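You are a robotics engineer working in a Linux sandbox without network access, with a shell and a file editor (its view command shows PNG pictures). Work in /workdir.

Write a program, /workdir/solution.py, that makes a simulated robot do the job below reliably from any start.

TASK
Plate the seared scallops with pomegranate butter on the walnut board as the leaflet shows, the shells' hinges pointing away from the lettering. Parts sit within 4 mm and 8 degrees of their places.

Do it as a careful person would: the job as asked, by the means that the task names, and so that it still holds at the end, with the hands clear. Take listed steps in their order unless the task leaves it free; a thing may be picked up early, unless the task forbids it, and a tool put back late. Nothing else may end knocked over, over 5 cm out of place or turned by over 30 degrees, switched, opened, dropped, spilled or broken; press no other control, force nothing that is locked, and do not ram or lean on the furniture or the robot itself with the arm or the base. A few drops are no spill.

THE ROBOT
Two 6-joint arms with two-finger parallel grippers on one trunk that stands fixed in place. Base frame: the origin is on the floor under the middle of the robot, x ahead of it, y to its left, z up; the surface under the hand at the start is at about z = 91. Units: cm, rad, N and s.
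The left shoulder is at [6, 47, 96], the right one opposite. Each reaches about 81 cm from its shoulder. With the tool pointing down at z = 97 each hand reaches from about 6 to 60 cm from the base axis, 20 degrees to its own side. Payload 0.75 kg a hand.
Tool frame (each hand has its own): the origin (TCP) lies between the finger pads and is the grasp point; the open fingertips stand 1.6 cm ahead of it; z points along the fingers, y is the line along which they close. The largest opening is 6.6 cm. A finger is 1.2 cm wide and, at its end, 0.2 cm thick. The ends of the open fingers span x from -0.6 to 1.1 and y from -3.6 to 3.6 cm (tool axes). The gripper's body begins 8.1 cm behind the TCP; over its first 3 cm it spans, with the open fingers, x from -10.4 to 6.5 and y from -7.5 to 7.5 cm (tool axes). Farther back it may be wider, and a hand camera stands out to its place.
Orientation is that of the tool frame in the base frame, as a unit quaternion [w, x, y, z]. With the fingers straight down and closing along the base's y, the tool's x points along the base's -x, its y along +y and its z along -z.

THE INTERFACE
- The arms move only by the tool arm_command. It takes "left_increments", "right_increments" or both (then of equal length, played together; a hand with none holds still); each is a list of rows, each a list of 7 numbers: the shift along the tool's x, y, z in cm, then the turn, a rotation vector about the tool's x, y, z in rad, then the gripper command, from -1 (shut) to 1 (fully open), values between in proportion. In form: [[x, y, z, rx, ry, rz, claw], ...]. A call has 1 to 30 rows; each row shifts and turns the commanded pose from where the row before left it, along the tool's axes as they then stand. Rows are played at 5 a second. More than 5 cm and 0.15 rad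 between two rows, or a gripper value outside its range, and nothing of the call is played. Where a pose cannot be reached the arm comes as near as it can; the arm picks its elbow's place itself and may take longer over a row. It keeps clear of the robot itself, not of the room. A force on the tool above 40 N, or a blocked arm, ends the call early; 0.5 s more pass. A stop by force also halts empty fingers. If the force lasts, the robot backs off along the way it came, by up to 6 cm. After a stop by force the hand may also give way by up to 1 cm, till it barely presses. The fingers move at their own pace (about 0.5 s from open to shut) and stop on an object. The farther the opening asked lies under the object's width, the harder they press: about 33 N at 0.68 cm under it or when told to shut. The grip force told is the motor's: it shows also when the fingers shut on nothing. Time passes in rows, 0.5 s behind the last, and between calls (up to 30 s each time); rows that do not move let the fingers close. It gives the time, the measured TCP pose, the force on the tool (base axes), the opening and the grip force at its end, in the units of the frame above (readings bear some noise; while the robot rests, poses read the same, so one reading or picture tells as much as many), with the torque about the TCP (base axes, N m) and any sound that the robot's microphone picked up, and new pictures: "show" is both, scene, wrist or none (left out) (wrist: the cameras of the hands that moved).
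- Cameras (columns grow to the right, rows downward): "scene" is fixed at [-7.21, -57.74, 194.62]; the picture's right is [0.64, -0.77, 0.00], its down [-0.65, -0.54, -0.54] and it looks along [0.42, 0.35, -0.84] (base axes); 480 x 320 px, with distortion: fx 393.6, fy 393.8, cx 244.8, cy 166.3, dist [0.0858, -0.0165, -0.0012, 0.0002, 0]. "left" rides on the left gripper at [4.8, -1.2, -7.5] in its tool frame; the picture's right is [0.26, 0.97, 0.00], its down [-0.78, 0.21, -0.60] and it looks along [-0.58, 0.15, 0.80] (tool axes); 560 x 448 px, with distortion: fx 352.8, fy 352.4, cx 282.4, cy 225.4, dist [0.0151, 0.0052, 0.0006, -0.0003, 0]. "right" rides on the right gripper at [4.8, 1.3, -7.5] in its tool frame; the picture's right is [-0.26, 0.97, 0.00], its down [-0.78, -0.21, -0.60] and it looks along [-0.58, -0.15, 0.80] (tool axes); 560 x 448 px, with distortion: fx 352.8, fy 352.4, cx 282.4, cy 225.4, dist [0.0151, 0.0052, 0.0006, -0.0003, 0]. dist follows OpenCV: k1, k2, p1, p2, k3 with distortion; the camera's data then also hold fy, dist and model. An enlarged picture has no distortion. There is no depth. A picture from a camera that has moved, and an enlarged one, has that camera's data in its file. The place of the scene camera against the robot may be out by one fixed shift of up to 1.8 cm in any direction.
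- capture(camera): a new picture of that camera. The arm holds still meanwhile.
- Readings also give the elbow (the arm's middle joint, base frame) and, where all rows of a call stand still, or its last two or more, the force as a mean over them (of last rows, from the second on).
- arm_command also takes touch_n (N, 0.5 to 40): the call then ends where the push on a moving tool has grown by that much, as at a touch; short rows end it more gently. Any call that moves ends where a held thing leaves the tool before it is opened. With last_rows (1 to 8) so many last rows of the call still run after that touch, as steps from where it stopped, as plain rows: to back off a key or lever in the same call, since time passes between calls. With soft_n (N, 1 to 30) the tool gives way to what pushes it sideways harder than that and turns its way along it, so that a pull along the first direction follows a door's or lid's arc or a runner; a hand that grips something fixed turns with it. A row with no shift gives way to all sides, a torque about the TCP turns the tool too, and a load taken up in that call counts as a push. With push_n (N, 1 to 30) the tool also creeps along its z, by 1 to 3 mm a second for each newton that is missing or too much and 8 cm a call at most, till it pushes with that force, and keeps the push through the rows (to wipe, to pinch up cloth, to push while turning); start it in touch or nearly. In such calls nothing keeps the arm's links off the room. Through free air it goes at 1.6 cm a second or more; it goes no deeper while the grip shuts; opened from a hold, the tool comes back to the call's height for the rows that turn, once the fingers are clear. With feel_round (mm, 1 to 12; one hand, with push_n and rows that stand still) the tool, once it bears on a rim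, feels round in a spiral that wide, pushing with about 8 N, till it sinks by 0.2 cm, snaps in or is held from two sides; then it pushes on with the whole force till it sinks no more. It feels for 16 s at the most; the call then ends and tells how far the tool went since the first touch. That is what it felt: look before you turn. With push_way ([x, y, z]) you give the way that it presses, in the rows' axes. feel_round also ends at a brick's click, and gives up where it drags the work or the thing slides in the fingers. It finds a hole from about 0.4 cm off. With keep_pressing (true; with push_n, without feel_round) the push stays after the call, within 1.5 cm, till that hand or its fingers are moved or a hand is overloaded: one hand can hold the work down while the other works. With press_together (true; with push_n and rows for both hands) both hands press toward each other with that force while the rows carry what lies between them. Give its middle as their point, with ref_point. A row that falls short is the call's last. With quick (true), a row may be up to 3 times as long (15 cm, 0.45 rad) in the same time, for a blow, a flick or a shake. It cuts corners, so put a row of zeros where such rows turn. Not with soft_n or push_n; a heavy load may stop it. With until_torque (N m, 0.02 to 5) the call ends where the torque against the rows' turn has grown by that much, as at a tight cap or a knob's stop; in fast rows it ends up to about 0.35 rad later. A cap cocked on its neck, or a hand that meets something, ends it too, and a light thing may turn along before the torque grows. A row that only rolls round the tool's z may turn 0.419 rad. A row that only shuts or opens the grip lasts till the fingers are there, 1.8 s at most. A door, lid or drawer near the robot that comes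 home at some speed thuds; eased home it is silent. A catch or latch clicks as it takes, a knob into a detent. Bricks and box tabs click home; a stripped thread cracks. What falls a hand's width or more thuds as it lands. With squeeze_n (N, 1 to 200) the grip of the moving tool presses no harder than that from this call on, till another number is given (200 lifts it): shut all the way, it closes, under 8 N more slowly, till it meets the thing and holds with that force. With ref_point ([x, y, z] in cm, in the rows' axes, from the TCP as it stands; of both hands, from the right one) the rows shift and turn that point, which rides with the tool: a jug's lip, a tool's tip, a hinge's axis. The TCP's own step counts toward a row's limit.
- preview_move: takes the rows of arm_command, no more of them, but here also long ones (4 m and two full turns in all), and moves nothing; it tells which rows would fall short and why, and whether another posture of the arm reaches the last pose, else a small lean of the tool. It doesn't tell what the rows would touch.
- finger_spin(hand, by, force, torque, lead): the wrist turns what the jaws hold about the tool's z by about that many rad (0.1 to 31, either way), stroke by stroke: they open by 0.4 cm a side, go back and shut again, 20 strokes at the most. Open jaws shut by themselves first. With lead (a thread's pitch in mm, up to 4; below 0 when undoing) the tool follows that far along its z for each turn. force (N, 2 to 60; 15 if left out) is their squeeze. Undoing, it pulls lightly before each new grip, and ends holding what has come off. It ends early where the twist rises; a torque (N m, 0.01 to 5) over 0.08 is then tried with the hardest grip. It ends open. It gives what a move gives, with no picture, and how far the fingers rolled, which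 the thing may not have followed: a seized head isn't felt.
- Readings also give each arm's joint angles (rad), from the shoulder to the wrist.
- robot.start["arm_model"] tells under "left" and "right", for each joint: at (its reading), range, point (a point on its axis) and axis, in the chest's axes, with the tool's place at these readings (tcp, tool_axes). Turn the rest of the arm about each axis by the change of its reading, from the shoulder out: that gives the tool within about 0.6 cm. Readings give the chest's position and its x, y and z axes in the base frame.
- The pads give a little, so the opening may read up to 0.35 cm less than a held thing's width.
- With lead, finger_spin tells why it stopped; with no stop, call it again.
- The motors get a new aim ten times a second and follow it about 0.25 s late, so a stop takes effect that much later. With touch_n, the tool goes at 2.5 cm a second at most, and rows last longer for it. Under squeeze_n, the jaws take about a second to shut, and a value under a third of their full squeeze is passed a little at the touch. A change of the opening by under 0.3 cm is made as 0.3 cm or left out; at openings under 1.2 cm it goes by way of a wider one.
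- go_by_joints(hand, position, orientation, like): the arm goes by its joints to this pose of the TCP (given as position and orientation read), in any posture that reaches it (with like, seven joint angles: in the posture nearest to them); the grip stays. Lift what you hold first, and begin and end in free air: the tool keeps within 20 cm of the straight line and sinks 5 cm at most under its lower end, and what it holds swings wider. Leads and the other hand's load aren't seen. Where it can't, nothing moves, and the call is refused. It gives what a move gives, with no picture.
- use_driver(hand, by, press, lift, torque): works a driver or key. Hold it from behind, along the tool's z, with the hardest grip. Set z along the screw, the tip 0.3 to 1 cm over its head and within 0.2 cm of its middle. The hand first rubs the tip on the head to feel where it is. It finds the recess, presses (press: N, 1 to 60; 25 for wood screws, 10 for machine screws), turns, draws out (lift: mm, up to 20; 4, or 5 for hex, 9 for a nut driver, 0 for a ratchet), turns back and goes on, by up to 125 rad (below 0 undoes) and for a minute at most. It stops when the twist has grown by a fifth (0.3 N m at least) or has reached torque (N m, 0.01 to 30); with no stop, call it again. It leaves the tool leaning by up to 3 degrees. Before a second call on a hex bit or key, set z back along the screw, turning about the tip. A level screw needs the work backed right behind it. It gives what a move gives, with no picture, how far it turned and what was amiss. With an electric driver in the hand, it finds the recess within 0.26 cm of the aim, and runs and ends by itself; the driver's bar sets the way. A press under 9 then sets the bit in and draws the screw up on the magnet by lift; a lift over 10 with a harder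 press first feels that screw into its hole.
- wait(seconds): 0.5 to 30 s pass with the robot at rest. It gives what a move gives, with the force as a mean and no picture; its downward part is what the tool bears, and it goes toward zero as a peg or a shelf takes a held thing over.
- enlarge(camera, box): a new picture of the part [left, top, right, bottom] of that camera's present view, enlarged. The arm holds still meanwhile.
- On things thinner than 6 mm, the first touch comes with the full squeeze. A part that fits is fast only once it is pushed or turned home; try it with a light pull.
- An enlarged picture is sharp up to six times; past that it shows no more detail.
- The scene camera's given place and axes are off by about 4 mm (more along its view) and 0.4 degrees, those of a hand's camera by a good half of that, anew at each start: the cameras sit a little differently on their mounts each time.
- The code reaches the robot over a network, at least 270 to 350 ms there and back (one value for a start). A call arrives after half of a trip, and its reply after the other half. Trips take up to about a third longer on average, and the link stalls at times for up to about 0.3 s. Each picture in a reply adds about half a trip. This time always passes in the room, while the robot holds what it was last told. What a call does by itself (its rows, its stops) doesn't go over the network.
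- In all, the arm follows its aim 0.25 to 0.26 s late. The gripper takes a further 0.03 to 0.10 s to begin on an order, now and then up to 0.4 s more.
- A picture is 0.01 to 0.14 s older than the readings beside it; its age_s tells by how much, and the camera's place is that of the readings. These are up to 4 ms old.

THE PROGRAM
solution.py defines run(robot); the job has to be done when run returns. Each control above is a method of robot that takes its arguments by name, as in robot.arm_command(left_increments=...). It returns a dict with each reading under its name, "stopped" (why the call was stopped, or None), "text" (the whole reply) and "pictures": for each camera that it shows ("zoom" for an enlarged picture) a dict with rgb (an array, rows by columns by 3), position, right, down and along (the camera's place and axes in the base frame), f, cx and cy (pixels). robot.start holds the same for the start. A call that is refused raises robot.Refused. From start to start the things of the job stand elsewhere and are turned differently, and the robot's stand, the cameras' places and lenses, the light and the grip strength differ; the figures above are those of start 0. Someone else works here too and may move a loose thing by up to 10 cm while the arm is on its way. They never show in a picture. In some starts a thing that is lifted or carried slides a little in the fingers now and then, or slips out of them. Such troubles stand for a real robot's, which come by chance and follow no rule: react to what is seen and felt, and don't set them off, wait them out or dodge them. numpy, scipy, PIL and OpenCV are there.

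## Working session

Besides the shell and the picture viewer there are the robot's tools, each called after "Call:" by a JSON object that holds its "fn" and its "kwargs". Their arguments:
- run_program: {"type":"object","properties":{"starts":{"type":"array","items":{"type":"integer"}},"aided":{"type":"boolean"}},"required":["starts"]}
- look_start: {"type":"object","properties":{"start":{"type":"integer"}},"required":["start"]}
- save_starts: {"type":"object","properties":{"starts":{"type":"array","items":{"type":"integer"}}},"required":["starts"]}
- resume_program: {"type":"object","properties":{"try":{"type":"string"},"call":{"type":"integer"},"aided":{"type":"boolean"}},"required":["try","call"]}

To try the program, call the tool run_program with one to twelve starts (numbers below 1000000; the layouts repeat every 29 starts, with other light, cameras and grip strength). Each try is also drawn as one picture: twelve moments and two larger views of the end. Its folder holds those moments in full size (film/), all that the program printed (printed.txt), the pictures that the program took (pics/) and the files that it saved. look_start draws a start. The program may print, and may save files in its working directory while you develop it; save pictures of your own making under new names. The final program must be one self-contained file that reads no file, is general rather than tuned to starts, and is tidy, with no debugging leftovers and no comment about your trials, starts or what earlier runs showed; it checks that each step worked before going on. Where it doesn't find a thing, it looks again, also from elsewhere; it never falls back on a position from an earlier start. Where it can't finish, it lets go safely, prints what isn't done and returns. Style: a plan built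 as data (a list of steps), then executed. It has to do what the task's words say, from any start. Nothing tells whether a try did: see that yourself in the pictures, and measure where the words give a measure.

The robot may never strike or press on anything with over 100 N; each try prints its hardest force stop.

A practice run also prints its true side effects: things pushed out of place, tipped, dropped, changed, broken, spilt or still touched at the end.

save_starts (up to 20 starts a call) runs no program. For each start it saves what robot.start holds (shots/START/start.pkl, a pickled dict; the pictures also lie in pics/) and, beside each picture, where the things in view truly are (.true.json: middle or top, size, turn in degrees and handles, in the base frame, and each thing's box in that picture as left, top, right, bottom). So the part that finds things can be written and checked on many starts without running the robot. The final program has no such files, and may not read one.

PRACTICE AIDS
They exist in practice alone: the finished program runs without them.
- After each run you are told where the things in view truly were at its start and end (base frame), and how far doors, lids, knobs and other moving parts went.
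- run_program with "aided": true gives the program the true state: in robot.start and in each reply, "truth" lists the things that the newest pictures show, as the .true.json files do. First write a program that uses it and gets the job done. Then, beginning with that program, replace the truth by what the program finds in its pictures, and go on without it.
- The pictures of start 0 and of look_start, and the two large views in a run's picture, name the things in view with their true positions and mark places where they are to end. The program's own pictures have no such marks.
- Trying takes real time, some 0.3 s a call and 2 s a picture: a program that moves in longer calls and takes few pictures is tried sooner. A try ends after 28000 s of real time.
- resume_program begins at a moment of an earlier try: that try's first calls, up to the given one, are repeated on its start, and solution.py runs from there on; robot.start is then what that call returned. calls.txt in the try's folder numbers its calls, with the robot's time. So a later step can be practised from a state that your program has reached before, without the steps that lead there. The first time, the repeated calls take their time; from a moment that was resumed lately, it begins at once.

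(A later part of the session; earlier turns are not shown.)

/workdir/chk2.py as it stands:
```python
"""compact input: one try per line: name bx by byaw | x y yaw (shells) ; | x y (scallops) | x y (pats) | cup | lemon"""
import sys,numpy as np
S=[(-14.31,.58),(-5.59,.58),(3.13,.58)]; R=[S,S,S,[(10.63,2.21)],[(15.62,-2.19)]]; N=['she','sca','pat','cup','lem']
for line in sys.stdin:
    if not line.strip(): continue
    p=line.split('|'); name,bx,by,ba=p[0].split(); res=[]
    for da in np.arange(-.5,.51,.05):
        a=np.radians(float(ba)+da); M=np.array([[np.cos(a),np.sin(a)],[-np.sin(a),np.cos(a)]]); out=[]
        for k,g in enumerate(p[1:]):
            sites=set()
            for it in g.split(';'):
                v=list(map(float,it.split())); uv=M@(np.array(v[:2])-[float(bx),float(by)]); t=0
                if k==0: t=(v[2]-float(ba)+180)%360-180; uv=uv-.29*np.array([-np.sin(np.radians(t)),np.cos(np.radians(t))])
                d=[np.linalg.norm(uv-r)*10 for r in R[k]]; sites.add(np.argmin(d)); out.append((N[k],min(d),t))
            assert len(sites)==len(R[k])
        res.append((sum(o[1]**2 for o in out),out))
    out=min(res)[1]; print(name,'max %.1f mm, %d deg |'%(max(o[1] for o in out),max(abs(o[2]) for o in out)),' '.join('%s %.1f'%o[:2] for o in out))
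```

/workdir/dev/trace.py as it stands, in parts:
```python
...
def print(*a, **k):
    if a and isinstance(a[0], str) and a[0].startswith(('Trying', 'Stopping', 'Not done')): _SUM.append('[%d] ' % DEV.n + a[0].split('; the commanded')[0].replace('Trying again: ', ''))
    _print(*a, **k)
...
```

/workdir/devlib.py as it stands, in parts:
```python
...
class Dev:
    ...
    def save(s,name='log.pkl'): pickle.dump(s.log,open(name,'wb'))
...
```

Call:
{"fn": "run_program", "kwargs": {"starts": [119,120,121,122,123,124,125,126,127,128]}}

```text
start 119: the program ran to its end; ended at 2021 s after 763 calls; force stops 0; side effects: none; picture: runs/033_start119/film.png
truly, at the start (base frame, cm): walnut serving board middle [48.0, 6.9, 92.0], turned -90.0 degrees; shell dish middle [46.7, 36.2, 92.2], turned -100.0 degrees; seared king scallop middle [33.0, 20.3, 92.7], turned -86.0 degrees; pomegranate butter pat middle [36.4, -11.1, 92.3], turned -165.0 degrees; shell dish middle [32.2, 31.9, 92.2], turned 15.0 degrees; seared king scallop middle [33.6, 13.1, 92.7], turned -16.0 degrees; pomegranate butter pat middle [29.2, -10.1, 91.6], turned 161.0 degrees; shell dish middle [39.9, 48.9, 92.2], turned 56.0 degrees; seared king scallop middle [34.1, 5.9, 92.7], turned 54.0 degrees; pomegranate butter pat middle [51.8, -25.9, 91.6], turned 92.0 degrees; pomegranate jelly cup middle [48.9, -17.1, 92.8], turned 144.0 degrees; lemon half middle [41.5, -21.6, 92.5], turned -85.0 degrees; steel resting tray middle [33.6, 13.1, 91.4], turned -86.0 degrees; butter slate middle [35.5, -9.3, 91.3], turned -90.0 degrees; leaflet middle [45.4, -50.0, 104.3], turned -90.0 degrees; measuring jug middle [67.5, -26.0, 98.2], turned 20.0 degrees
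truly, at the end (base frame, cm): walnut serving board middle [48.0, 6.9, 92.0], turned -90.0 degrees; shell dish middle [48.9, 3.8, 93.6], turned -89.0 degrees; seared king scallop middle [48.7, 3.8, 94.8], turned -95.0 degrees; pomegranate butter pat middle [48.7, 12.6, 96.7], turned -149.0 degrees; shell dish middle [49.0, 21.1, 93.6], turned -90.0 degrees; seared king scallop middle [48.6, 12.6, 94.8], turned -7.0 degrees; pomegranate butter pat middle [48.8, 21.3, 96.7], turned 159.0 degrees; shell dish middle [48.9, 12.5, 93.6], turned -90.0 degrees; seared king scallop middle [48.8, 21.2, 94.8], turned 72.0 degrees; pomegranate butter pat middle [48.6, 3.8, 96.7], turned -152.0 degrees; pomegranate jelly cup middle [50.1, -3.7, 94.2], turned 155.0 degrees; lemon half middle [45.8, -8.6, 93.9], turned -161.0 degrees; leaflet middle [45.4, -50.0, 104.3], turned -90.0 degrees; butter slate middle [35.5, -9.3, 91.3], turned -90.0 degrees
truly, parts that move: pepper mill head turns from 0 (shut) to 360 (open) degrees: -0 at the start, -0 to -0 on the way, -0 at the end; salt mill head turns from 0 (shut) to 360 (open) degrees: 0 at the start, 0 to 0 on the way, 0 at the end; steel roll-top box lid turns from 0 (shut) to 78 (open) degrees: -0 at the start, -0 to -0 on the way, -0 at the end
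Trying again: the left arm was stopped: stopped in row 7 (left hand): the held thing left the tool; the commanded pose is now the measured one.

start 120: the program ran to its end; ended at 1162 s after 443 calls; force stops 0; side effects: none; picture: runs/033_start120/film.png
truly, at the start (base frame, cm): walnut serving board middle [49.6, 13.8, 92.0], turned -89.0 degrees; shell dish middle [50.6, 47.4, 92.2], turned -94.0 degrees; seared king scallop middle [36.4, 29.8, 92.7], turned -92.0 degrees; pomegranate butter pat middle [40.0, 4.1, 91.6], turned -166.0 degrees; shell dish middle [37.8, 43.8, 92.2], turned 22.0 degrees; seared king scallop middle [36.1, 22.6, 92.7], turned -22.0 degrees; pomegranate butter pat middle [34.2, -12.0, 91.6], turned -39.0 degrees; shell dish middle [51.2, 60.3, 92.2], turned -47.0 degrees; seared king scallop middle [35.8, 15.4, 92.7], turned 48.0 degrees; pomegranate butter pat middle [34.6, 2.7, 92.3], turned -90.0 degrees; pomegranate jelly cup middle [49.8, -12.8, 92.8], turned 122.0 degrees; lemon half middle [42.6, -13.3, 92.5], turned -94.0 degrees; butter slate middle [34.9, -0.1, 91.3], turned -89.0 degrees; steel resting tray middle [36.1, 22.6, 91.4], turned -92.0 degrees; leaflet middle [45.0, -39.8, 104.3], turned -92.0 degrees; measuring jug middle [67.5, -16.0, 98.2], turned 20.0 degrees
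truly, at the end (base frame, cm): walnut serving board middle [49.6, 13.8, 92.0], turned -89.0 degrees; shell dish middle [50.3, 19.5, 93.6], turned -89.0 degrees; seared king scallop middle [50.1, 19.6, 94.8], turned -99.0 degrees; pomegranate butter pat middle [50.1, 19.5, 96.7], turned -174.0 degrees; shell dish middle [50.1, 28.1, 93.6], turned -90.0 degrees; seared king scallop middle [49.9, 28.0, 94.8], turned -11.0 degrees; pomegranate butter pat middle [50.3, 10.7, 96.7], turned -10.0 degrees; shell dish middle [50.4, 10.9, 93.6], turned -89.0 degrees; seared king scallop middle [50.3, 10.7, 94.8], turned 50.0 degrees; pomegranate butter pat middle [49.9, 28.1, 96.7], turned -71.0 degrees; pomegranate jelly cup middle [52.2, 3.3, 94.2], turned -153.0 degrees; lemon half middle [47.8, -1.8, 93.9], turned 6.0 degrees; leaflet middle [45.0, -39.8, 104.3], turned -92.0 degrees; steel resting tray middle [36.1, 22.6, 91.4], turned -92.0 degrees; butter slate middle [34.9, -0.1, 91.3], turned -89.0 degrees
truly, parts that move: salt mill head turns from 0 (shut) to 360 (open) degrees: 0 at the start, 0 to 0 on the way, 0 at the end; pepper mill head turns from 0 (shut) to 360 (open) degrees: -0 at the start, -0 to -0 on the way, -0 at the end; steel roll-top box lid turns from 0 (shut) to 78 (open) degrees: -0 at the start, -0 to -0 on the way, -0 at the end

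start 121: the program ran to its end; ended at 1376 s after 501 calls; force stops 0; side effects: none; picture: runs/033_start121/film.png
truly, at the start (base frame, cm): walnut serving board middle [49.1, 7.2, 92.0], turned -88.0 degrees; shell dish middle [50.2, 33.2, 92.2], turned -62.0 degrees; seared king scallop middle [33.4, 21.2, 92.7], turned -83.0 degrees; pomegranate butter pat middle [44.4, -20.7, 91.6], turned 174.0 degrees; shell dish middle [33.2, 31.6, 92.2], turned 87.0 degrees; seared king scallop middle [34.3, 14.1, 92.7], turned -13.0 degrees; pomegranate butter pat middle [45.8, -15.4, 91.6], turned -29.0 degrees; shell dish middle [38.3, 46.9, 92.2], turned -124.0 degrees; seared king scallop middle [35.3, 6.9, 92.7], turned 57.0 degrees; pomegranate butter pat middle [30.6, -17.3, 91.6], turned 66.0 degrees; pomegranate jelly cup middle [51.7, -22.9, 92.8], turned -30.0 degrees; lemon half middle [32.2, -23.5, 92.5], turned 171.0 degrees; steel resting tray middle [34.3, 14.1, 91.4], turned -83.0 degrees; butter slate middle [35.5, -9.3, 91.3], turned -90.0 degrees; leaflet middle [40.1, -50.0, 104.3], turned -90.0 degrees; measuring jug middle [67.5, -26.0, 98.2], turned 20.0 degrees
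truly, at the end (base frame, cm): walnut serving board middle [49.1, 7.2, 92.0], turned -88.0 degrees; shell dish middle [50.1, 4.0, 93.6], turned -87.0 degrees; seared king scallop middle [49.0, 21.5, 94.8], turned -71.0 degrees; pomegranate butter pat middle [49.3, 12.9, 96.7], turned -176.0 degrees; shell dish middle [49.3, 21.5, 93.6], turned -88.0 degrees; seared king scallop middle [49.3, 12.8, 94.8], turned -1.0 degrees; pomegranate butter pat middle [49.9, 4.0, 96.7], turned -8.0 degrees; shell dish middle [49.6, 12.7, 93.6], turned -89.0 degrees; seared king scallop middle [49.9, 4.0, 94.8], turned 59.0 degrees; pomegranate butter pat middle [49.1, 21.5, 96.7], turned 159.0 degrees; pomegranate jelly cup middle [51.6, -3.4, 94.2], turned 54.0 degrees; lemon half middle [47.5, -8.4, 93.9], turned -142.0 degrees; leaflet middle [40.1, -50.0, 104.3], turned -90.0 degrees; butter slate middle [35.5, -9.3, 91.3], turned -90.0 degrees
truly, parts that move: salt mill head turns from 0 (shut) to 360 (open) degrees: 0 at the start, 0 to 0 on the way, 0 at the end; steel roll-top box lid turns from 0 (shut) to 78 (open) degrees: -0 at the start, -0 to -0 on the way, -0 at the end; pepper mill head turns from 0 (shut) to 360 (open) degrees: -0 at the start, -0 to -0 on the way, -0 at the end

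start 122: the program ran to its end; ended at 1161 s after 448 calls; force stops 0; side effects: none; picture: runs/033_start122/film.png
truly, at the start (base frame, cm): walnut serving board middle [43.2, 8.5, 92.0], turned -91.0 degrees; shell dish middle [43.6, 37.8, 92.2], turned 122.0 degrees; seared king scallop middle [28.7, 26.1, 92.7], turned -85.0 degrees; pomegranate butter pat middle [25.5, -24.8, 91.6], turned 58.0 degrees; shell dish middle [31.4, 43.4, 92.2], turned -2.0 degrees; seared king scallop middle [29.3, 18.9, 92.7], turned -15.0 degrees; pomegranate butter pat middle [26.1, -4.2, 92.0], turned -17.0 degrees; shell dish middle [44.3, 49.2, 92.2], turned -1.0 degrees; seared king scallop middle [29.9, 11.7, 92.7], turned 55.0 degrees; pomegranate butter pat middle [31.6, 2.4, 92.3], turned 76.0 degrees; pomegranate jelly cup middle [44.4, -17.4, 92.8], turned -144.0 degrees; lemon half middle [31.7, -18.3, 92.5], turned -95.0 degrees; steel resting tray middle [29.3, 18.9, 91.4], turned -85.0 degrees; butter slate middle [30.2, -5.0, 91.3], turned -95.0 degrees; leaflet middle [39.5, -44.8, 104.3], turned -88.0 degrees; measuring jug middle [62.5, -21.0, 98.2], turned 20.0 degrees
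truly, at the end (base frame, cm): walnut serving board middle [43.2, 8.5, 92.0], turned -91.0 degrees; shell dish middle [44.3, 22.8, 93.6], turned -89.0 degrees; seared king scallop middle [43.8, 5.4, 94.8], turned -86.0 degrees; pomegranate butter pat middle [43.8, 5.4, 96.7], turned 47.0 degrees; shell dish middle [44.1, 5.3, 93.6], turned -91.0 degrees; seared king scallop middle [43.8, 14.1, 94.8], turned -7.0 degrees; pomegranate butter pat middle [44.0, 14.0, 96.7], turned 72.0 degrees; shell dish middle [44.3, 14.0, 93.6], turned -94.0 degrees; seared king scallop middle [44.1, 22.7, 94.8], turned 72.0 degrees; pomegranate butter pat middle [44.0, 22.9, 96.7], turned 91.0 degrees; pomegranate jelly cup middle [45.2, -2.0, 94.2], turned -27.0 degrees; lemon half middle [40.7, -7.0, 93.9], turned 4.0 degrees; leaflet middle [39.5, -44.8, 104.3], turned -88.0 degrees; butter slate middle [30.2, -5.0, 91.3], turned -95.0 degrees; steel resting tray middle [29.3, 18.9, 91.4], turned -85.0 degrees
truly, parts that move: salt mill head turns from 0 (shut) to 360 (open) degrees: 0 at the start, 0 to 0 on the way, 0 at the end; pepper mill head turns from 0 (shut) to 360 (open) degrees: -0 at the start, -0 to -0 on the way, -0 at the end

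start 123: the program ran to its end; ended at 1334 s after 488 calls; force stops 0; side effects: none; picture: runs/033_start123/film.png
truly, at the start (base frame, cm): walnut serving board middle [44.0, 10.9, 92.0], turned -89.0 degrees; shell dish middle [45.8, 36.0, 92.2], turned -77.0 degrees; seared king scallop middle [30.7, 26.6, 92.7], turned -86.0 degrees; pomegranate butter pat middle [29.0, 3.7, 92.3], turned -169.0 degrees; shell dish middle [34.5, 37.0, 92.2], turned -84.0 degrees; seared king scallop middle [31.3, 19.4, 92.7], turned -16.0 degrees; pomegranate butter pat middle [25.0, -10.1, 91.6], turned 175.0 degrees; shell dish middle [35.0, 51.6, 92.2], turned -132.0 degrees; seared king scallop middle [31.8, 12.2, 92.7], turned 54.0 degrees; pomegranate butter pat middle [48.0, -19.6, 91.6], turned 15.0 degrees; pomegranate jelly cup middle [40.1, -12.0, 92.8], turned -90.0 degrees; lemon half middle [28.6, -18.3, 92.5], turned -31.0 degrees; butter slate middle [30.5, -4.3, 91.3], turned -90.0 degrees; steel resting tray middle [31.3, 19.4, 91.4], turned -86.0 degrees; leaflet middle [36.3, -44.8, 104.3], turned -91.0 degrees; measuring jug middle [62.5, -21.0, 98.2], turned 20.0 degrees
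truly, at the end (base frame, cm): walnut serving board middle [44.0, 10.9, 92.0], turned -89.0 degrees; shell dish middle [45.0, 7.7, 93.6], turned -89.0 degrees; seared king scallop middle [44.4, 25.2, 94.8], turned -85.0 degrees; pomegranate butter pat middle [44.7, 16.4, 96.7], turned -140.0 degrees; shell dish middle [44.7, 25.1, 93.6], turned -88.0 degrees; seared king scallop middle [44.5, 16.5, 94.8], turned -6.0 degrees; pomegranate butter pat middle [44.4, 25.2, 96.7], turned -165.0 degrees; shell dish middle [44.9, 16.5, 93.6], turned -90.0 degrees; seared king scallop middle [44.7, 7.7, 94.8], turned 73.0 degrees; pomegranate butter pat middle [44.5, 7.7, 96.7], turned 115.0 degrees; pomegranate jelly cup middle [46.5, 0.2, 94.2], turned -62.0 degrees; lemon half middle [42.1, -4.8, 93.9], turned 43.0 degrees; leaflet middle [36.3, -44.8, 104.3], turned -91.0 degrees; butter slate middle [30.5, -4.3, 91.3], turned -90.0 degrees; steel resting tray middle [31.3, 19.4, 91.4], turned -86.0 degrees
truly, parts that move: salt mill head turns from 0 (shut) to 360 (open) degrees: 0 at the start, 0 to 0 on the way, 0 at the end; pepper mill head turns from 0 (shut) to 360 (open) degrees: -0 at the start, -0 to -0 on the way, -0 at the end; steel roll-top box lid turns from 0 (shut) to 78 (open) degrees: -0 at the start, -0 to -0 on the way, -0 at the end

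start 124: the program ran to its end; ended at 1404 s after 528 calls; force stops 0; side effects: none; picture: runs/033_start124/film.png
truly, at the start (base frame, cm): walnut serving board middle [43.3, 14.3, 92.0], turned -90.0 degrees; shell dish middle [43.7, 40.2, 92.2], turned -60.0 degrees; seared king scallop middle [28.5, 29.0, 92.7], turned -90.0 degrees; pomegranate butter pat middle [34.1, -0.3, 92.1], turned -15.0 degrees; shell dish middle [30.2, 42.9, 92.2], turned -71.0 degrees; seared king scallop middle [28.6, 21.8, 92.7], turned -20.0 degrees; pomegranate butter pat middle [37.4, -15.2, 91.6], turned -171.0 degrees; shell dish middle [42.4, 59.4, 92.2], turned -54.0 degrees; seared king scallop middle [28.6, 14.6, 92.7], turned 50.0 degrees; pomegranate butter pat middle [24.8, -1.0, 91.6], turned 134.0 degrees; pomegranate jelly cup middle [46.6, -13.5, 92.8], turned 44.0 degrees; lemon half middle [29.3, -17.4, 92.5], turned -65.0 degrees; butter slate middle [30.5, -4.3, 91.3], turned -90.0 degrees; steel resting tray middle [28.6, 21.8, 91.4], turned -90.0 degrees; measuring jug middle [62.5, -21.0, 98.2], turned 20.0 degrees; leaflet middle [38.2, -44.3, 104.3], turned -93.0 degrees
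truly, at the end (base frame, cm): walnut serving board middle [43.4, 14.3, 92.0], turned -90.0 degrees; shell dish middle [44.4, 28.5, 93.6], turned -90.0 degrees; seared king scallop middle [44.0, 28.7, 94.8], turned -72.0 degrees; pomegranate butter pat middle [44.0, 28.6, 96.7], turned 3.0 degrees; shell dish middle [44.3, 11.2, 93.6], turned -89.0 degrees; seared king scallop middle [43.8, 11.3, 94.8], turned -12.0 degrees; pomegranate butter pat middle [43.9, 11.2, 96.7], turned -144.0 degrees; shell dish middle [44.3, 19.9, 93.6], turned -91.0 degrees; seared king scallop middle [43.9, 19.7, 94.8], turned 59.0 degrees; pomegranate butter pat middle [44.0, 19.8, 96.7], turned 142.0 degrees; pomegranate jelly cup middle [45.6, 3.8, 94.2], turned 100.0 degrees; lemon half middle [41.0, -1.4, 93.9], turned -49.0 degrees; leaflet middle [38.2, -44.3, 104.3], turned -93.0 degrees; steel resting tray middle [28.6, 21.8, 91.4], turned -90.0 degrees; butter slate middle [30.5, -4.3, 91.3], turned -90.0 degrees
truly, parts that move: pepper mill head turns from 0 (shut) to 360 (open) degrees: -0 at the start, -0 to -0 on the way, -0 at the end; steel roll-top box lid turns from 0 (shut) to 78 (open) degrees: -0 at the start, -0 to -0 on the way, -0 at the end
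Trying again: the butter pat is not where it was.
Trying again: the right arm was stopped: stopped in row 7 (right hand): the held thing left the tool; the commanded pose is now the measured one.

start 125: the program ran to its end; ended at 1145 s after 425 calls; force stops 0; side effects: none; picture: runs/033_start125/film.png
truly, at the start (base frame, cm): walnut serving board middle [44.3, 10.1, 92.0], turned -91.0 degrees; shell dish middle [46.9, 37.6, 92.2], turned 148.0 degrees; seared king scallop middle [30.5, 26.2, 92.7], turned -90.0 degrees; pomegranate butter pat middle [35.1, 3.7, 91.6], turned 152.0 degrees; shell dish middle [32.2, 36.2, 92.2], turned -6.0 degrees; seared king scallop middle [30.5, 19.0, 92.7], turned -20.0 degrees; pomegranate butter pat middle [25.3, -10.9, 91.6], turned -15.0 degrees; shell dish middle [30.4, 49.4, 92.2], turned 61.0 degrees; seared king scallop middle [30.5, 11.8, 92.7], turned 50.0 degrees; pomegranate butter pat middle [28.7, -15.8, 91.6], turned -87.0 degrees; pomegranate jelly cup middle [41.1, -17.3, 92.8], turned 153.0 degrees; lemon half middle [34.0, -19.0, 92.5], turned -90.0 degrees; steel resting tray middle [30.5, 19.0, 91.4], turned -90.0 degrees; butter slate middle [30.5, -4.3, 91.3], turned -90.0 degrees; leaflet middle [37.0, -44.3, 104.3], turned -92.0 degrees; measuring jug middle [62.5, -21.0, 98.2], turned 20.0 degrees
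truly, at the end (base frame, cm): walnut serving board middle [44.4, 10.1, 92.0], turned -91.0 degrees; shell dish middle [45.1, 7.0, 93.6], turned -91.0 degrees; seared king scallop middle [45.0, 15.7, 94.8], turned -83.0 degrees; pomegranate butter pat middle [45.1, 15.6, 96.7], turned 131.0 degrees; shell dish middle [45.5, 24.3, 93.6], turned -88.0 degrees; seared king scallop middle [45.1, 24.4, 94.8], turned 24.0 degrees; pomegranate butter pat middle [45.0, 24.4, 96.7], turned -7.0 degrees; shell dish middle [45.3, 15.7, 93.6], turned -91.0 degrees; seared king scallop middle [44.9, 7.1, 94.8], turned 57.0 degrees; pomegranate butter pat middle [44.9, 7.0, 96.7], turned -62.0 degrees; pomegranate jelly cup middle [46.4, -0.5, 94.2], turned -82.0 degrees; lemon half middle [41.8, -5.5, 93.9], turned -20.0 degrees; leaflet middle [37.0, -44.3, 104.3], turned -92.0 degrees; butter slate middle [30.5, -4.3, 91.3], turned -90.0 degrees; steel resting tray middle [30.5, 19.0, 91.4], turned -90.0 degrees
truly, parts that move: salt mill head turns from 0 (shut) to 360 (open) degrees: 0 at the start, 0 to 0 on the way, 0 at the end; pepper mill head turns from 0 (shut) to 360 (open) degrees: -0 at the start, -0 to -0 on the way, -0 at the end; steel roll-top box lid turns from 0 (shut) to 78 (open) degrees: -0 at the start, -0 to -0 on the way, -0 at the end

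start 126: the program ran to its end; ended at 1114 s after 439 calls; force stops 0; side effects: none; picture: runs/033_start126/film.png
truly, at the start (base frame, cm): walnut serving board middle [48.9, 15.6, 92.0], turned -91.0 degrees; shell dish middle [51.0, 56.8, 92.2], turned -170.0 degrees; seared king scallop middle [35.5, 31.2, 92.7], turned -90.0 degrees; pomegranate butter pat middle [32.3, -17.3, 91.6], turned -67.0 degrees; shell dish middle [36.5, 42.3, 92.2], turned -113.0 degrees; seared king scallop middle [35.5, 24.0, 92.7], turned -20.0 degrees; pomegranate butter pat middle [37.3, -4.1, 92.0], turned -81.0 degrees; shell dish middle [38.1, 56.8, 92.2], turned 18.0 degrees; seared king scallop middle [35.5, 16.8, 92.7], turned 50.0 degrees; pomegranate butter pat middle [29.9, 9.3, 91.6], turned 133.0 degrees; pomegranate jelly cup middle [51.2, -9.4, 92.8], turned 93.0 degrees; lemon half middle [44.2, -9.2, 92.5], turned -174.0 degrees; steel resting tray middle [35.5, 24.0, 91.4], turned -90.0 degrees; butter slate middle [33.3, -2.5, 91.3], turned -80.0 degrees; leaflet middle [45.4, -40.0, 104.3], turned -90.0 degrees; measuring jug middle [67.5, -16.0, 98.2], turned 20.0 degrees
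truly, at the end (base frame, cm): walnut serving board middle [48.9, 15.6, 92.0], turned -91.0 degrees; shell dish middle [49.6, 12.5, 93.6], turned -93.0 degrees; seared king scallop middle [49.6, 21.1, 94.8], turned -100.0 degrees; pomegranate butter pat middle [49.6, 29.9, 96.7], turned -13.0 degrees; shell dish middle [50.1, 30.0, 93.6], turned -92.0 degrees; seared king scallop middle [49.8, 30.0, 94.8], turned -2.0 degrees; pomegranate butter pat middle [49.5, 12.3, 96.7], turned -93.0 degrees; shell dish middle [49.8, 21.2, 93.6], turned -90.0 degrees; seared king scallop middle [49.3, 12.4, 94.8], turned 58.0 degrees; pomegranate butter pat middle [49.5, 21.1, 96.7], turned 150.0 degrees; pomegranate jelly cup middle [50.9, 5.1, 94.2], turned 157.0 degrees; lemon half middle [46.5, 0.0, 93.9], turned -120.0 degrees; leaflet middle [45.4, -40.0, 104.3], turned -90.0 degrees; steel resting tray middle [35.5, 24.0, 91.4], turned -90.0 degrees; butter slate middle [33.3, -2.5, 91.3], turned -81.0 degrees
truly, parts that move: salt mill head turns from 0 (shut) to 360 (open) degrees: 0 at the start, 0 to 0 on the way, 0 at the end; pepper mill head turns from 0 (shut) to 360 (open) degrees: -0 at the start, -0 to -0 on the way, -0 at the end; steel roll-top box lid turns from 0 (shut) to 78 (open) degrees: -0 at the start, -0 to -0 on the way, -0 at the end

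start 127: the program ran to its end; ended at 1219 s after 462 calls; force stops 0; side effects: none; picture: runs/033_start127/film.png
truly, at the start (base frame, cm): walnut serving board middle [43.5, 1.5, 92.0], turned -90.0 degrees; shell dish middle [46.6, 27.0, 92.2], turned -76.0 degrees; seared king scallop middle [29.7, 18.3, 92.7], turned -84.0 degrees; pomegranate butter pat middle [44.4, -28.3, 91.6], turned -137.0 degrees; shell dish middle [29.0, 33.6, 92.2], turned 118.0 degrees; seared king scallop middle [30.5, 11.2, 92.7], turned -14.0 degrees; pomegranate butter pat middle [28.9, -3.9, 91.6], turned -11.0 degrees; shell dish middle [43.8, 41.1, 92.2], turned 5.0 degrees; seared king scallop middle [31.3, 4.0, 92.7], turned 56.0 degrees; pomegranate butter pat middle [31.3, -13.2, 92.3], turned -115.0 degrees; pomegranate jelly cup middle [42.9, -22.3, 92.8], turned 14.0 degrees; lemon half middle [28.5, -27.6, 92.5], turned 59.0 degrees; butter slate middle [30.5, -14.3, 91.3], turned -90.0 degrees; leaflet middle [34.6, -54.4, 104.3], turned -93.0 degrees; measuring jug middle [62.5, -31.0, 98.2], turned 20.0 degrees; pomegranate middle [60.0, -44.5, 95.4], turned -90.0 degrees
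truly, at the end (base frame, cm): walnut serving board middle [43.5, 1.5, 92.0], turned -90.0 degrees; shell dish middle [44.4, -1.7, 93.6], turned -91.0 degrees; seared king scallop middle [44.2, 7.0, 94.8], turned -85.0 degrees; pomegranate butter pat middle [44.2, -1.6, 96.7], turned -39.0 degrees; shell dish middle [44.5, 7.0, 93.6], turned -90.0 degrees; seared king scallop middle [44.1, 15.8, 94.8], turned 3.0 degrees; pomegranate butter pat middle [44.1, 15.8, 96.7], turned 33.0 degrees; shell dish middle [44.4, 15.9, 93.6], turned -91.0 degrees; seared king scallop middle [44.2, -1.7, 94.8], turned 46.0 degrees; pomegranate butter pat middle [44.3, 7.1, 96.7], turned -96.0 degrees; pomegranate jelly cup middle [45.7, -9.2, 94.2], turned 50.0 degrees; lemon half middle [41.4, -14.0, 93.9], turned 21.0 degrees; leaflet middle [34.6, -54.4, 104.3], turned -93.0 degrees; butter slate middle [30.5, -14.3, 91.3], turned -90.0 degrees
truly, parts that move: pepper mill head turns from 0 (shut) to 360 (open) degrees: -0 at the start, -0 to -0 on the way, -0 at the end; steel roll-top box lid turns from 0 (shut) to 78 (open) degrees: -0 at the start, -0 to -0 on the way, -0 at the end; salt mill head turns from 0 (shut) to 360 (open) degrees: 0 at the start, 0 to 0 on the way, 0 at the end

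start 128: the program ran to its end; ended at 1300 s after 515 calls; force stops 0; side effects: none; picture: runs/033_start128/film.png
truly, at the start (base frame, cm): walnut serving board middle [54.2, 11.6, 92.0], turned -94.0 degrees; shell dish middle [55.2, 39.0, 92.2], turned -89.0 degrees; seared king scallop middle [39.8, 26.6, 92.7], turned -92.0 degrees; pomegranate butter pat middle [42.3, -6.2, 92.3], turned 54.0 degrees; shell dish middle [40.6, 37.2, 92.2], turned -105.0 degrees; seared king scallop middle [39.5, 19.4, 92.7], turned -22.0 degrees; pomegranate butter pat middle [35.9, 4.9, 91.6], turned 131.0 degrees; shell dish middle [51.5, 54.5, 92.2], turned -73.0 degrees; seared king scallop middle [39.2, 12.2, 92.7], turned 48.0 degrees; pomegranate butter pat middle [50.2, -18.7, 91.6], turned 65.0 degrees; pomegranate jelly cup middle [38.2, -18.4, 92.8], turned 20.0 degrees; lemon half middle [56.5, -13.0, 92.5], turned -12.0 degrees; butter slate middle [39.8, -4.6, 91.3], turned -88.0 degrees; steel resting tray middle [39.5, 19.4, 91.4], turned -92.0 degrees; leaflet middle [49.7, -45.4, 104.3], turned -93.0 degrees
truly, at the end (base frame, cm): walnut serving board middle [54.2, 11.6, 92.0], turned -94.0 degrees; shell dish middle [56.1, 25.8, 93.6], turned -95.0 degrees; seared king scallop middle [55.9, 25.7, 94.8], turned -70.0 degrees; pomegranate butter pat middle [54.5, 8.3, 96.7], turned 66.0 degrees; shell dish middle [55.4, 17.1, 93.6], turned -95.0 degrees; seared king scallop middle [55.1, 17.0, 94.8], turned -18.0 degrees; pomegranate butter pat middle [55.8, 25.7, 96.7], turned 163.0 degrees; shell dish middle [54.9, 8.3, 93.6], turned -93.0 degrees; seared king scallop middle [54.6, 8.3, 94.8], turned 52.0 degrees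; pomegranate butter pat middle [55.1, 17.0, 96.7], turned -28.0 degrees; pomegranate jelly cup middle [55.6, 0.8, 94.2], turned 8.0 degrees; lemon half middle [50.9, -3.7, 93.9], turned 28.0 degrees; leaflet middle [49.7, -45.4, 104.3], turned -93.0 degrees; butter slate middle [39.8, -4.6, 91.3], turned -88.0 degrees; steel resting tray middle [39.5, 19.4, 91.4], turned -92.0 degrees
truly, parts that move: salt mill head turns from 0 (shut) to 360 (open) degrees: 0 at the start, 0 to 0 on the way, 0 at the end; pepper mill head turns from 0 (shut) to 360 (open) degrees: -0 at the start, -0 to -0 on the way, -0 at the end; steel roll-top box lid turns from 0 (shut) to 78 (open) degrees: -0 at the start, -0 to -0 on the way, -0 at the end
```

```bash
cd /workdir && python3 chk2.py <<E
119 48.0 6.9 -90|48.9 3.8 -89;49.0 21.1 -90;48.9 12.5 -90|48.7 3.8;48.6 12.6;48.8 21.2|48.7 12.6;48.8 21.3;48.6 3.8|50.1 -3.7|45.8 -8.6
120 49.6 13.8 -89|50.3 19.5 -89;50.1 28.1 -90;50.4 10.9 -89|50.1 19.6;49.9 28.0;50.3 10.7|50.1 19.5;50.3 10.7;49.9 28.1|52.2 3.3|47.8 -1.8
121 49.1 7.2 -88|50.1 4.0 -87;49.3 21.5 -88;49.6 12.7 -89|49.0 21.5;49.3 12.8;49.9 4.0|49.3 12.9;49.9 4.0;49.1 21.5|51.6 -3.4|47.5 -8.4
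122 43.2 8.5 -91|44.3 22.8 -89;44.1 5.3 -91;44.3 14.0 -94|43.8 5.4;43.8 14.1;44.1 22.7|43.8 5.4;44.0 14.0;44.0 22.9|45.2 -2.0|40.7 -7.0
123 44.0 10.9 -89|45.0 7.7 -89;44.7 25.1 -88;44.9 16.5 -90|44.4 25.2;44.5 16.5;44.7 7.7|44.7 16.4;44.4 25.2;44.5 7.7|46.5 0.2|42.1 -4.8
124 43.4 14.3 -90|44.4 28.5 -90;44.3 11.2 -89;44.3 19.9 -91|44.0 28.7;43.8 11.3;43.9 19.7|44.0 28.6;43.9 11.2;44.0 19.8|45.6 3.8|41.0 -1.4
125 44.4 10.1 -91|45.1 7.0 -91;45.5 24.3 -88;45.3 15.7 -91|45.0 15.7;45.1 24.4;44.9 7.1|45.1 15.6;45.0 24.4;44.9 7.0|46.4 -0.5|41.8 -5.5
126 48.9 15.6 -91|49.6 12.5 -93;50.1 30.0 -92;49.8 21.2 -90|49.6 21.1;49.8 30.0;49.3 12.4|49.6 29.9;49.5 12.3;49.5 21.1|50.9 5.1|46.5 0.0
127 43.5 1.5 -90|44.4 -1.7 -91;44.5 7.0 -90;44.4 15.9 -91|44.2 7.0;44.1 15.8;44.2 -1.7|44.2 -1.6;44.1 15.8;44.3 7.1|45.7 -9.2|41.4 -14.0
128 54.2 11.6 -94|56.1 25.8 -95;55.4 17.1 -95;54.9 8.3 -93|55.9 25.7;55.1 17.0;54.6 8.3|54.5 8.3;55.8 25.7;55.1 17.0|55.6 0.8|50.9 -3.7
E
for s in 119 124; do echo == $s; cat runs/033_start$s/printed.txt; grep -n -i "left the tool\|thud\|sound" runs/033_start$s/calls.txt | head; done
for s in 120 121 122 123 125 126 127 128; do echo == $s; cat runs/033_start$s/printed.txt; done
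grep -n -i "open(\|np.load\|imread\|pickle\|truth\|imwrite\|start [0-9]\|TODO\|debug" solution.py | head; python3 -m py_compile solution.py && echo ok
```

```text
119 max 1.6 mm, 1 deg | she 0.7 she 1.0 she 0.3 sca 1.5 sca 1.2 sca 1.0 pat 1.4 pat 1.3 pat 0.6 cup 0.5 lem 1.6
120 max 2.5 mm, 1 deg | she 1.0 she 0.3 she 2.5 sca 2.1 sca 1.4 sca 0.5 pat 1.1 pat 0.5 pat 0.7 cup 1.5 lem 0.7
121 max 1.9 mm, 1 deg | she 1.2 she 0.6 she 1.7 sca 0.6 sca 1.4 sca 1.3 pat 1.6 pat 1.3 pat 0.5 cup 1.9 lem 1.4
122 max 1.7 mm, 3 deg | she 0.3 she 1.0 she 1.4 sca 0.9 sca 0.9 sca 1.1 pat 0.9 pat 1.4 pat 1.1 cup 1.7 lem 0.8
123 max 2.2 mm, 1 deg | she 1.2 she 1.3 she 1.1 sca 0.3 sca 0.0 sca 1.1 pat 2.2 pat 0.3 pat 1.5 cup 1.7 lem 0.9
124 max 2.2 mm, 1 deg | she 1.2 she 0.5 she 0.2 sca 1.1 sca 2.1 sca 2.2 pat 0.6 pat 0.7 pat 0.9 cup 1.5 lem 1.6
125 max 1.9 mm, 3 deg | she 1.3 she 1.1 she 0.6 sca 0.7 sca 0.9 sca 1.4 pat 0.9 pat 1.9 pat 0.5 cup 0.8 lem 1.8
126 max 1.8 mm, 2 deg | she 1.3 she 1.5 she 0.7 sca 0.8 sca 1.3 sca 1.4 pat 1.2 pat 1.8 pat 1.1 cup 1.7 lem 0.5
127 max 2.1 mm, 1 deg | she 0.7 she 1.5 she 1.0 sca 1.4 sca 0.1 sca 1.4 pat 1.3 pat 0.1 pat 2.1 cup 0.7 lem 1.7
128 max 1.6 mm, 1 deg | she 0.2 she 0.8 she 1.3 sca 1.5 sca 1.6 sca 1.5 pat 1.4 pat 1.3 pat 1.6 cup 0.4 lem 1.2
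== 119
Trying again: the left arm was stopped: stopped in row 7 (left hand): the held thing left the tool; the commanded pose is now the measured one.
== 124
Trying again: the butter pat is not where it was.
Trying again: the right arm was stopped: stopped in row 7 (right hand): the held thing left the tool; the commanded pose is now the measured one.
== 120
== 121
== 122
== 123
== 125
== 126
== 127
== 128
ok
```

View /workdir/runs/033_start119/film.png

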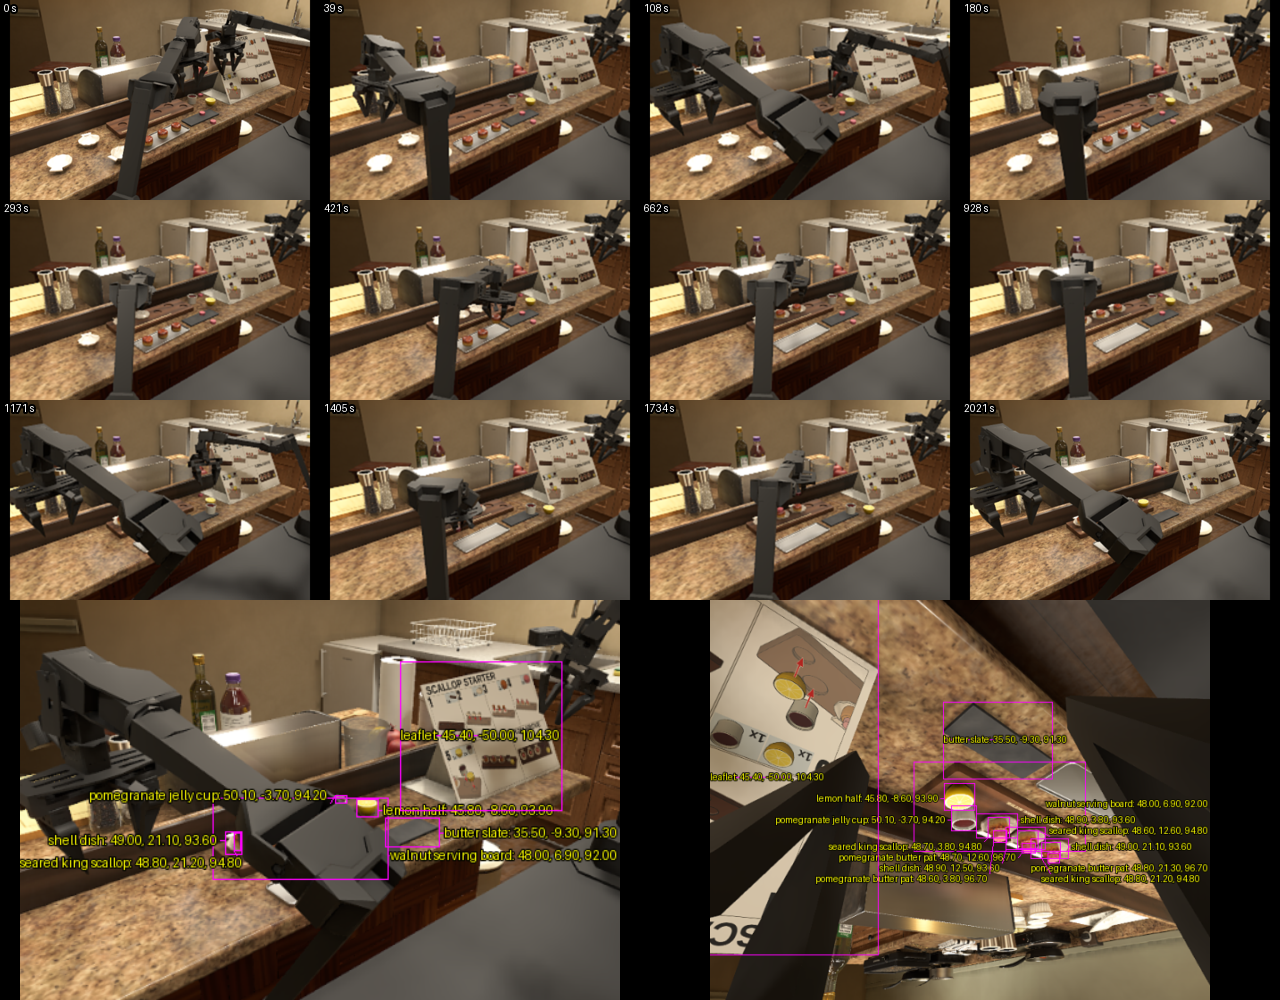

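```bash
cd /workdir && ls runs/033_start119 runs/033_start119/film | head -40; wc -l runs/033_start119/calls.txt; head -3 runs/033_start119/calls.txt | cut -c1-300; grep -n -i "stop" runs/033_start119/calls.txt | cut -c1-260 | head -20; ls runs/033_start119/pics | wc -l; ls runs/033_start119/pics | tail -4; echo; grep -n -i "stop" runs/033_start124/calls.txt | cut -c1-260 | head
```

```text
runs/033_start119:
calls.txt
film
film.png
pics
printed.txt
solution.py

runs/033_start119/film:
00_0s.png
01_39s.png
02_108s.png
03_180s.png
04_293s.png
05_421s.png
06_662s.png
07_928s.png
08_1171s.png
09_1405s.png
10_1734s.png
11_2021s.png
763 runs/033_start119/calls.txt
1 5.1 s arm_command
2 11.1 s arm_command
3 11.4 s capture
256
819_right.json
819_right.png
822_right.json
822_right.png
```

```bash
cd /workdir && python3 - <<'E'
import glob,json,os
from PIL import Image,ImageDraw
fs=sorted(glob.glob('runs/033_start119/pics/*.png'))
print(len(fs))
sel=fs[int(len(fs)*.35):][::2][:42]
W,H=224,179
im=Image.new('RGB',(W*7,H*6))
for i,f in enumerate(sel):
    t=Image.open(f).convert('RGB').resize((W,H)); ImageDraw.Draw(t).text((3,3),os.path.basename(f),fill=(255,255,0)); im.paste(t,(i%7*W,i//7*H))
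im.save('/tmp/sheet119.png')
E
```

```text
128
```

View /tmp/sheet119.png

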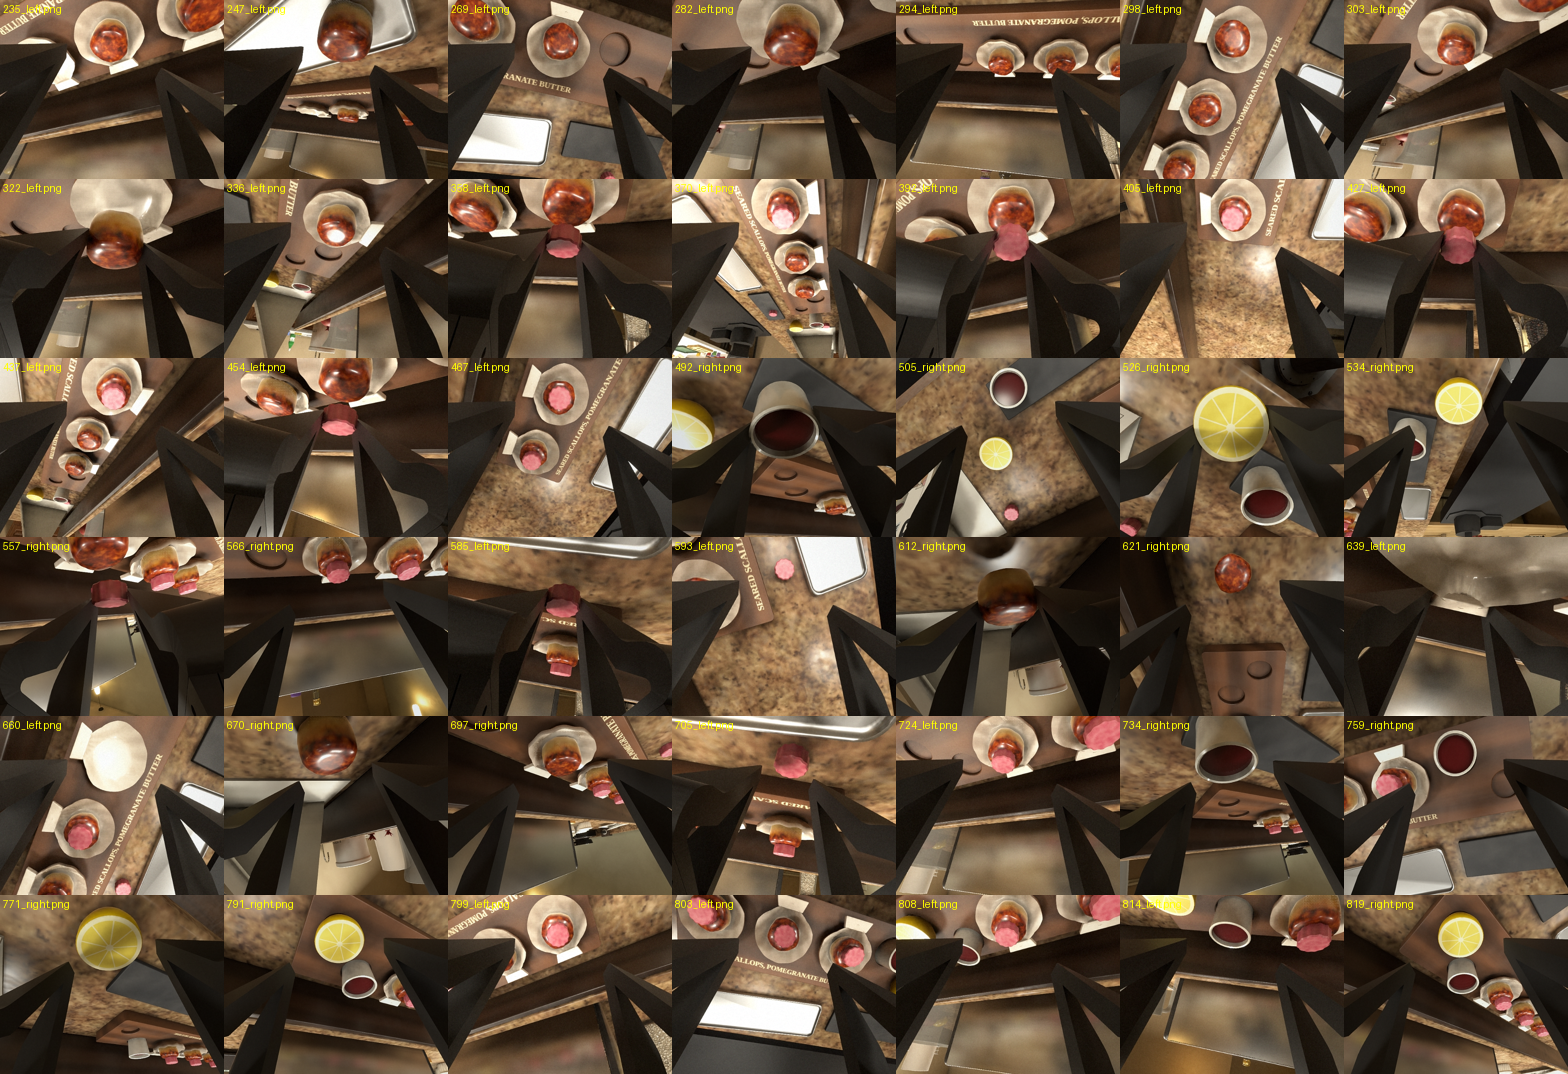

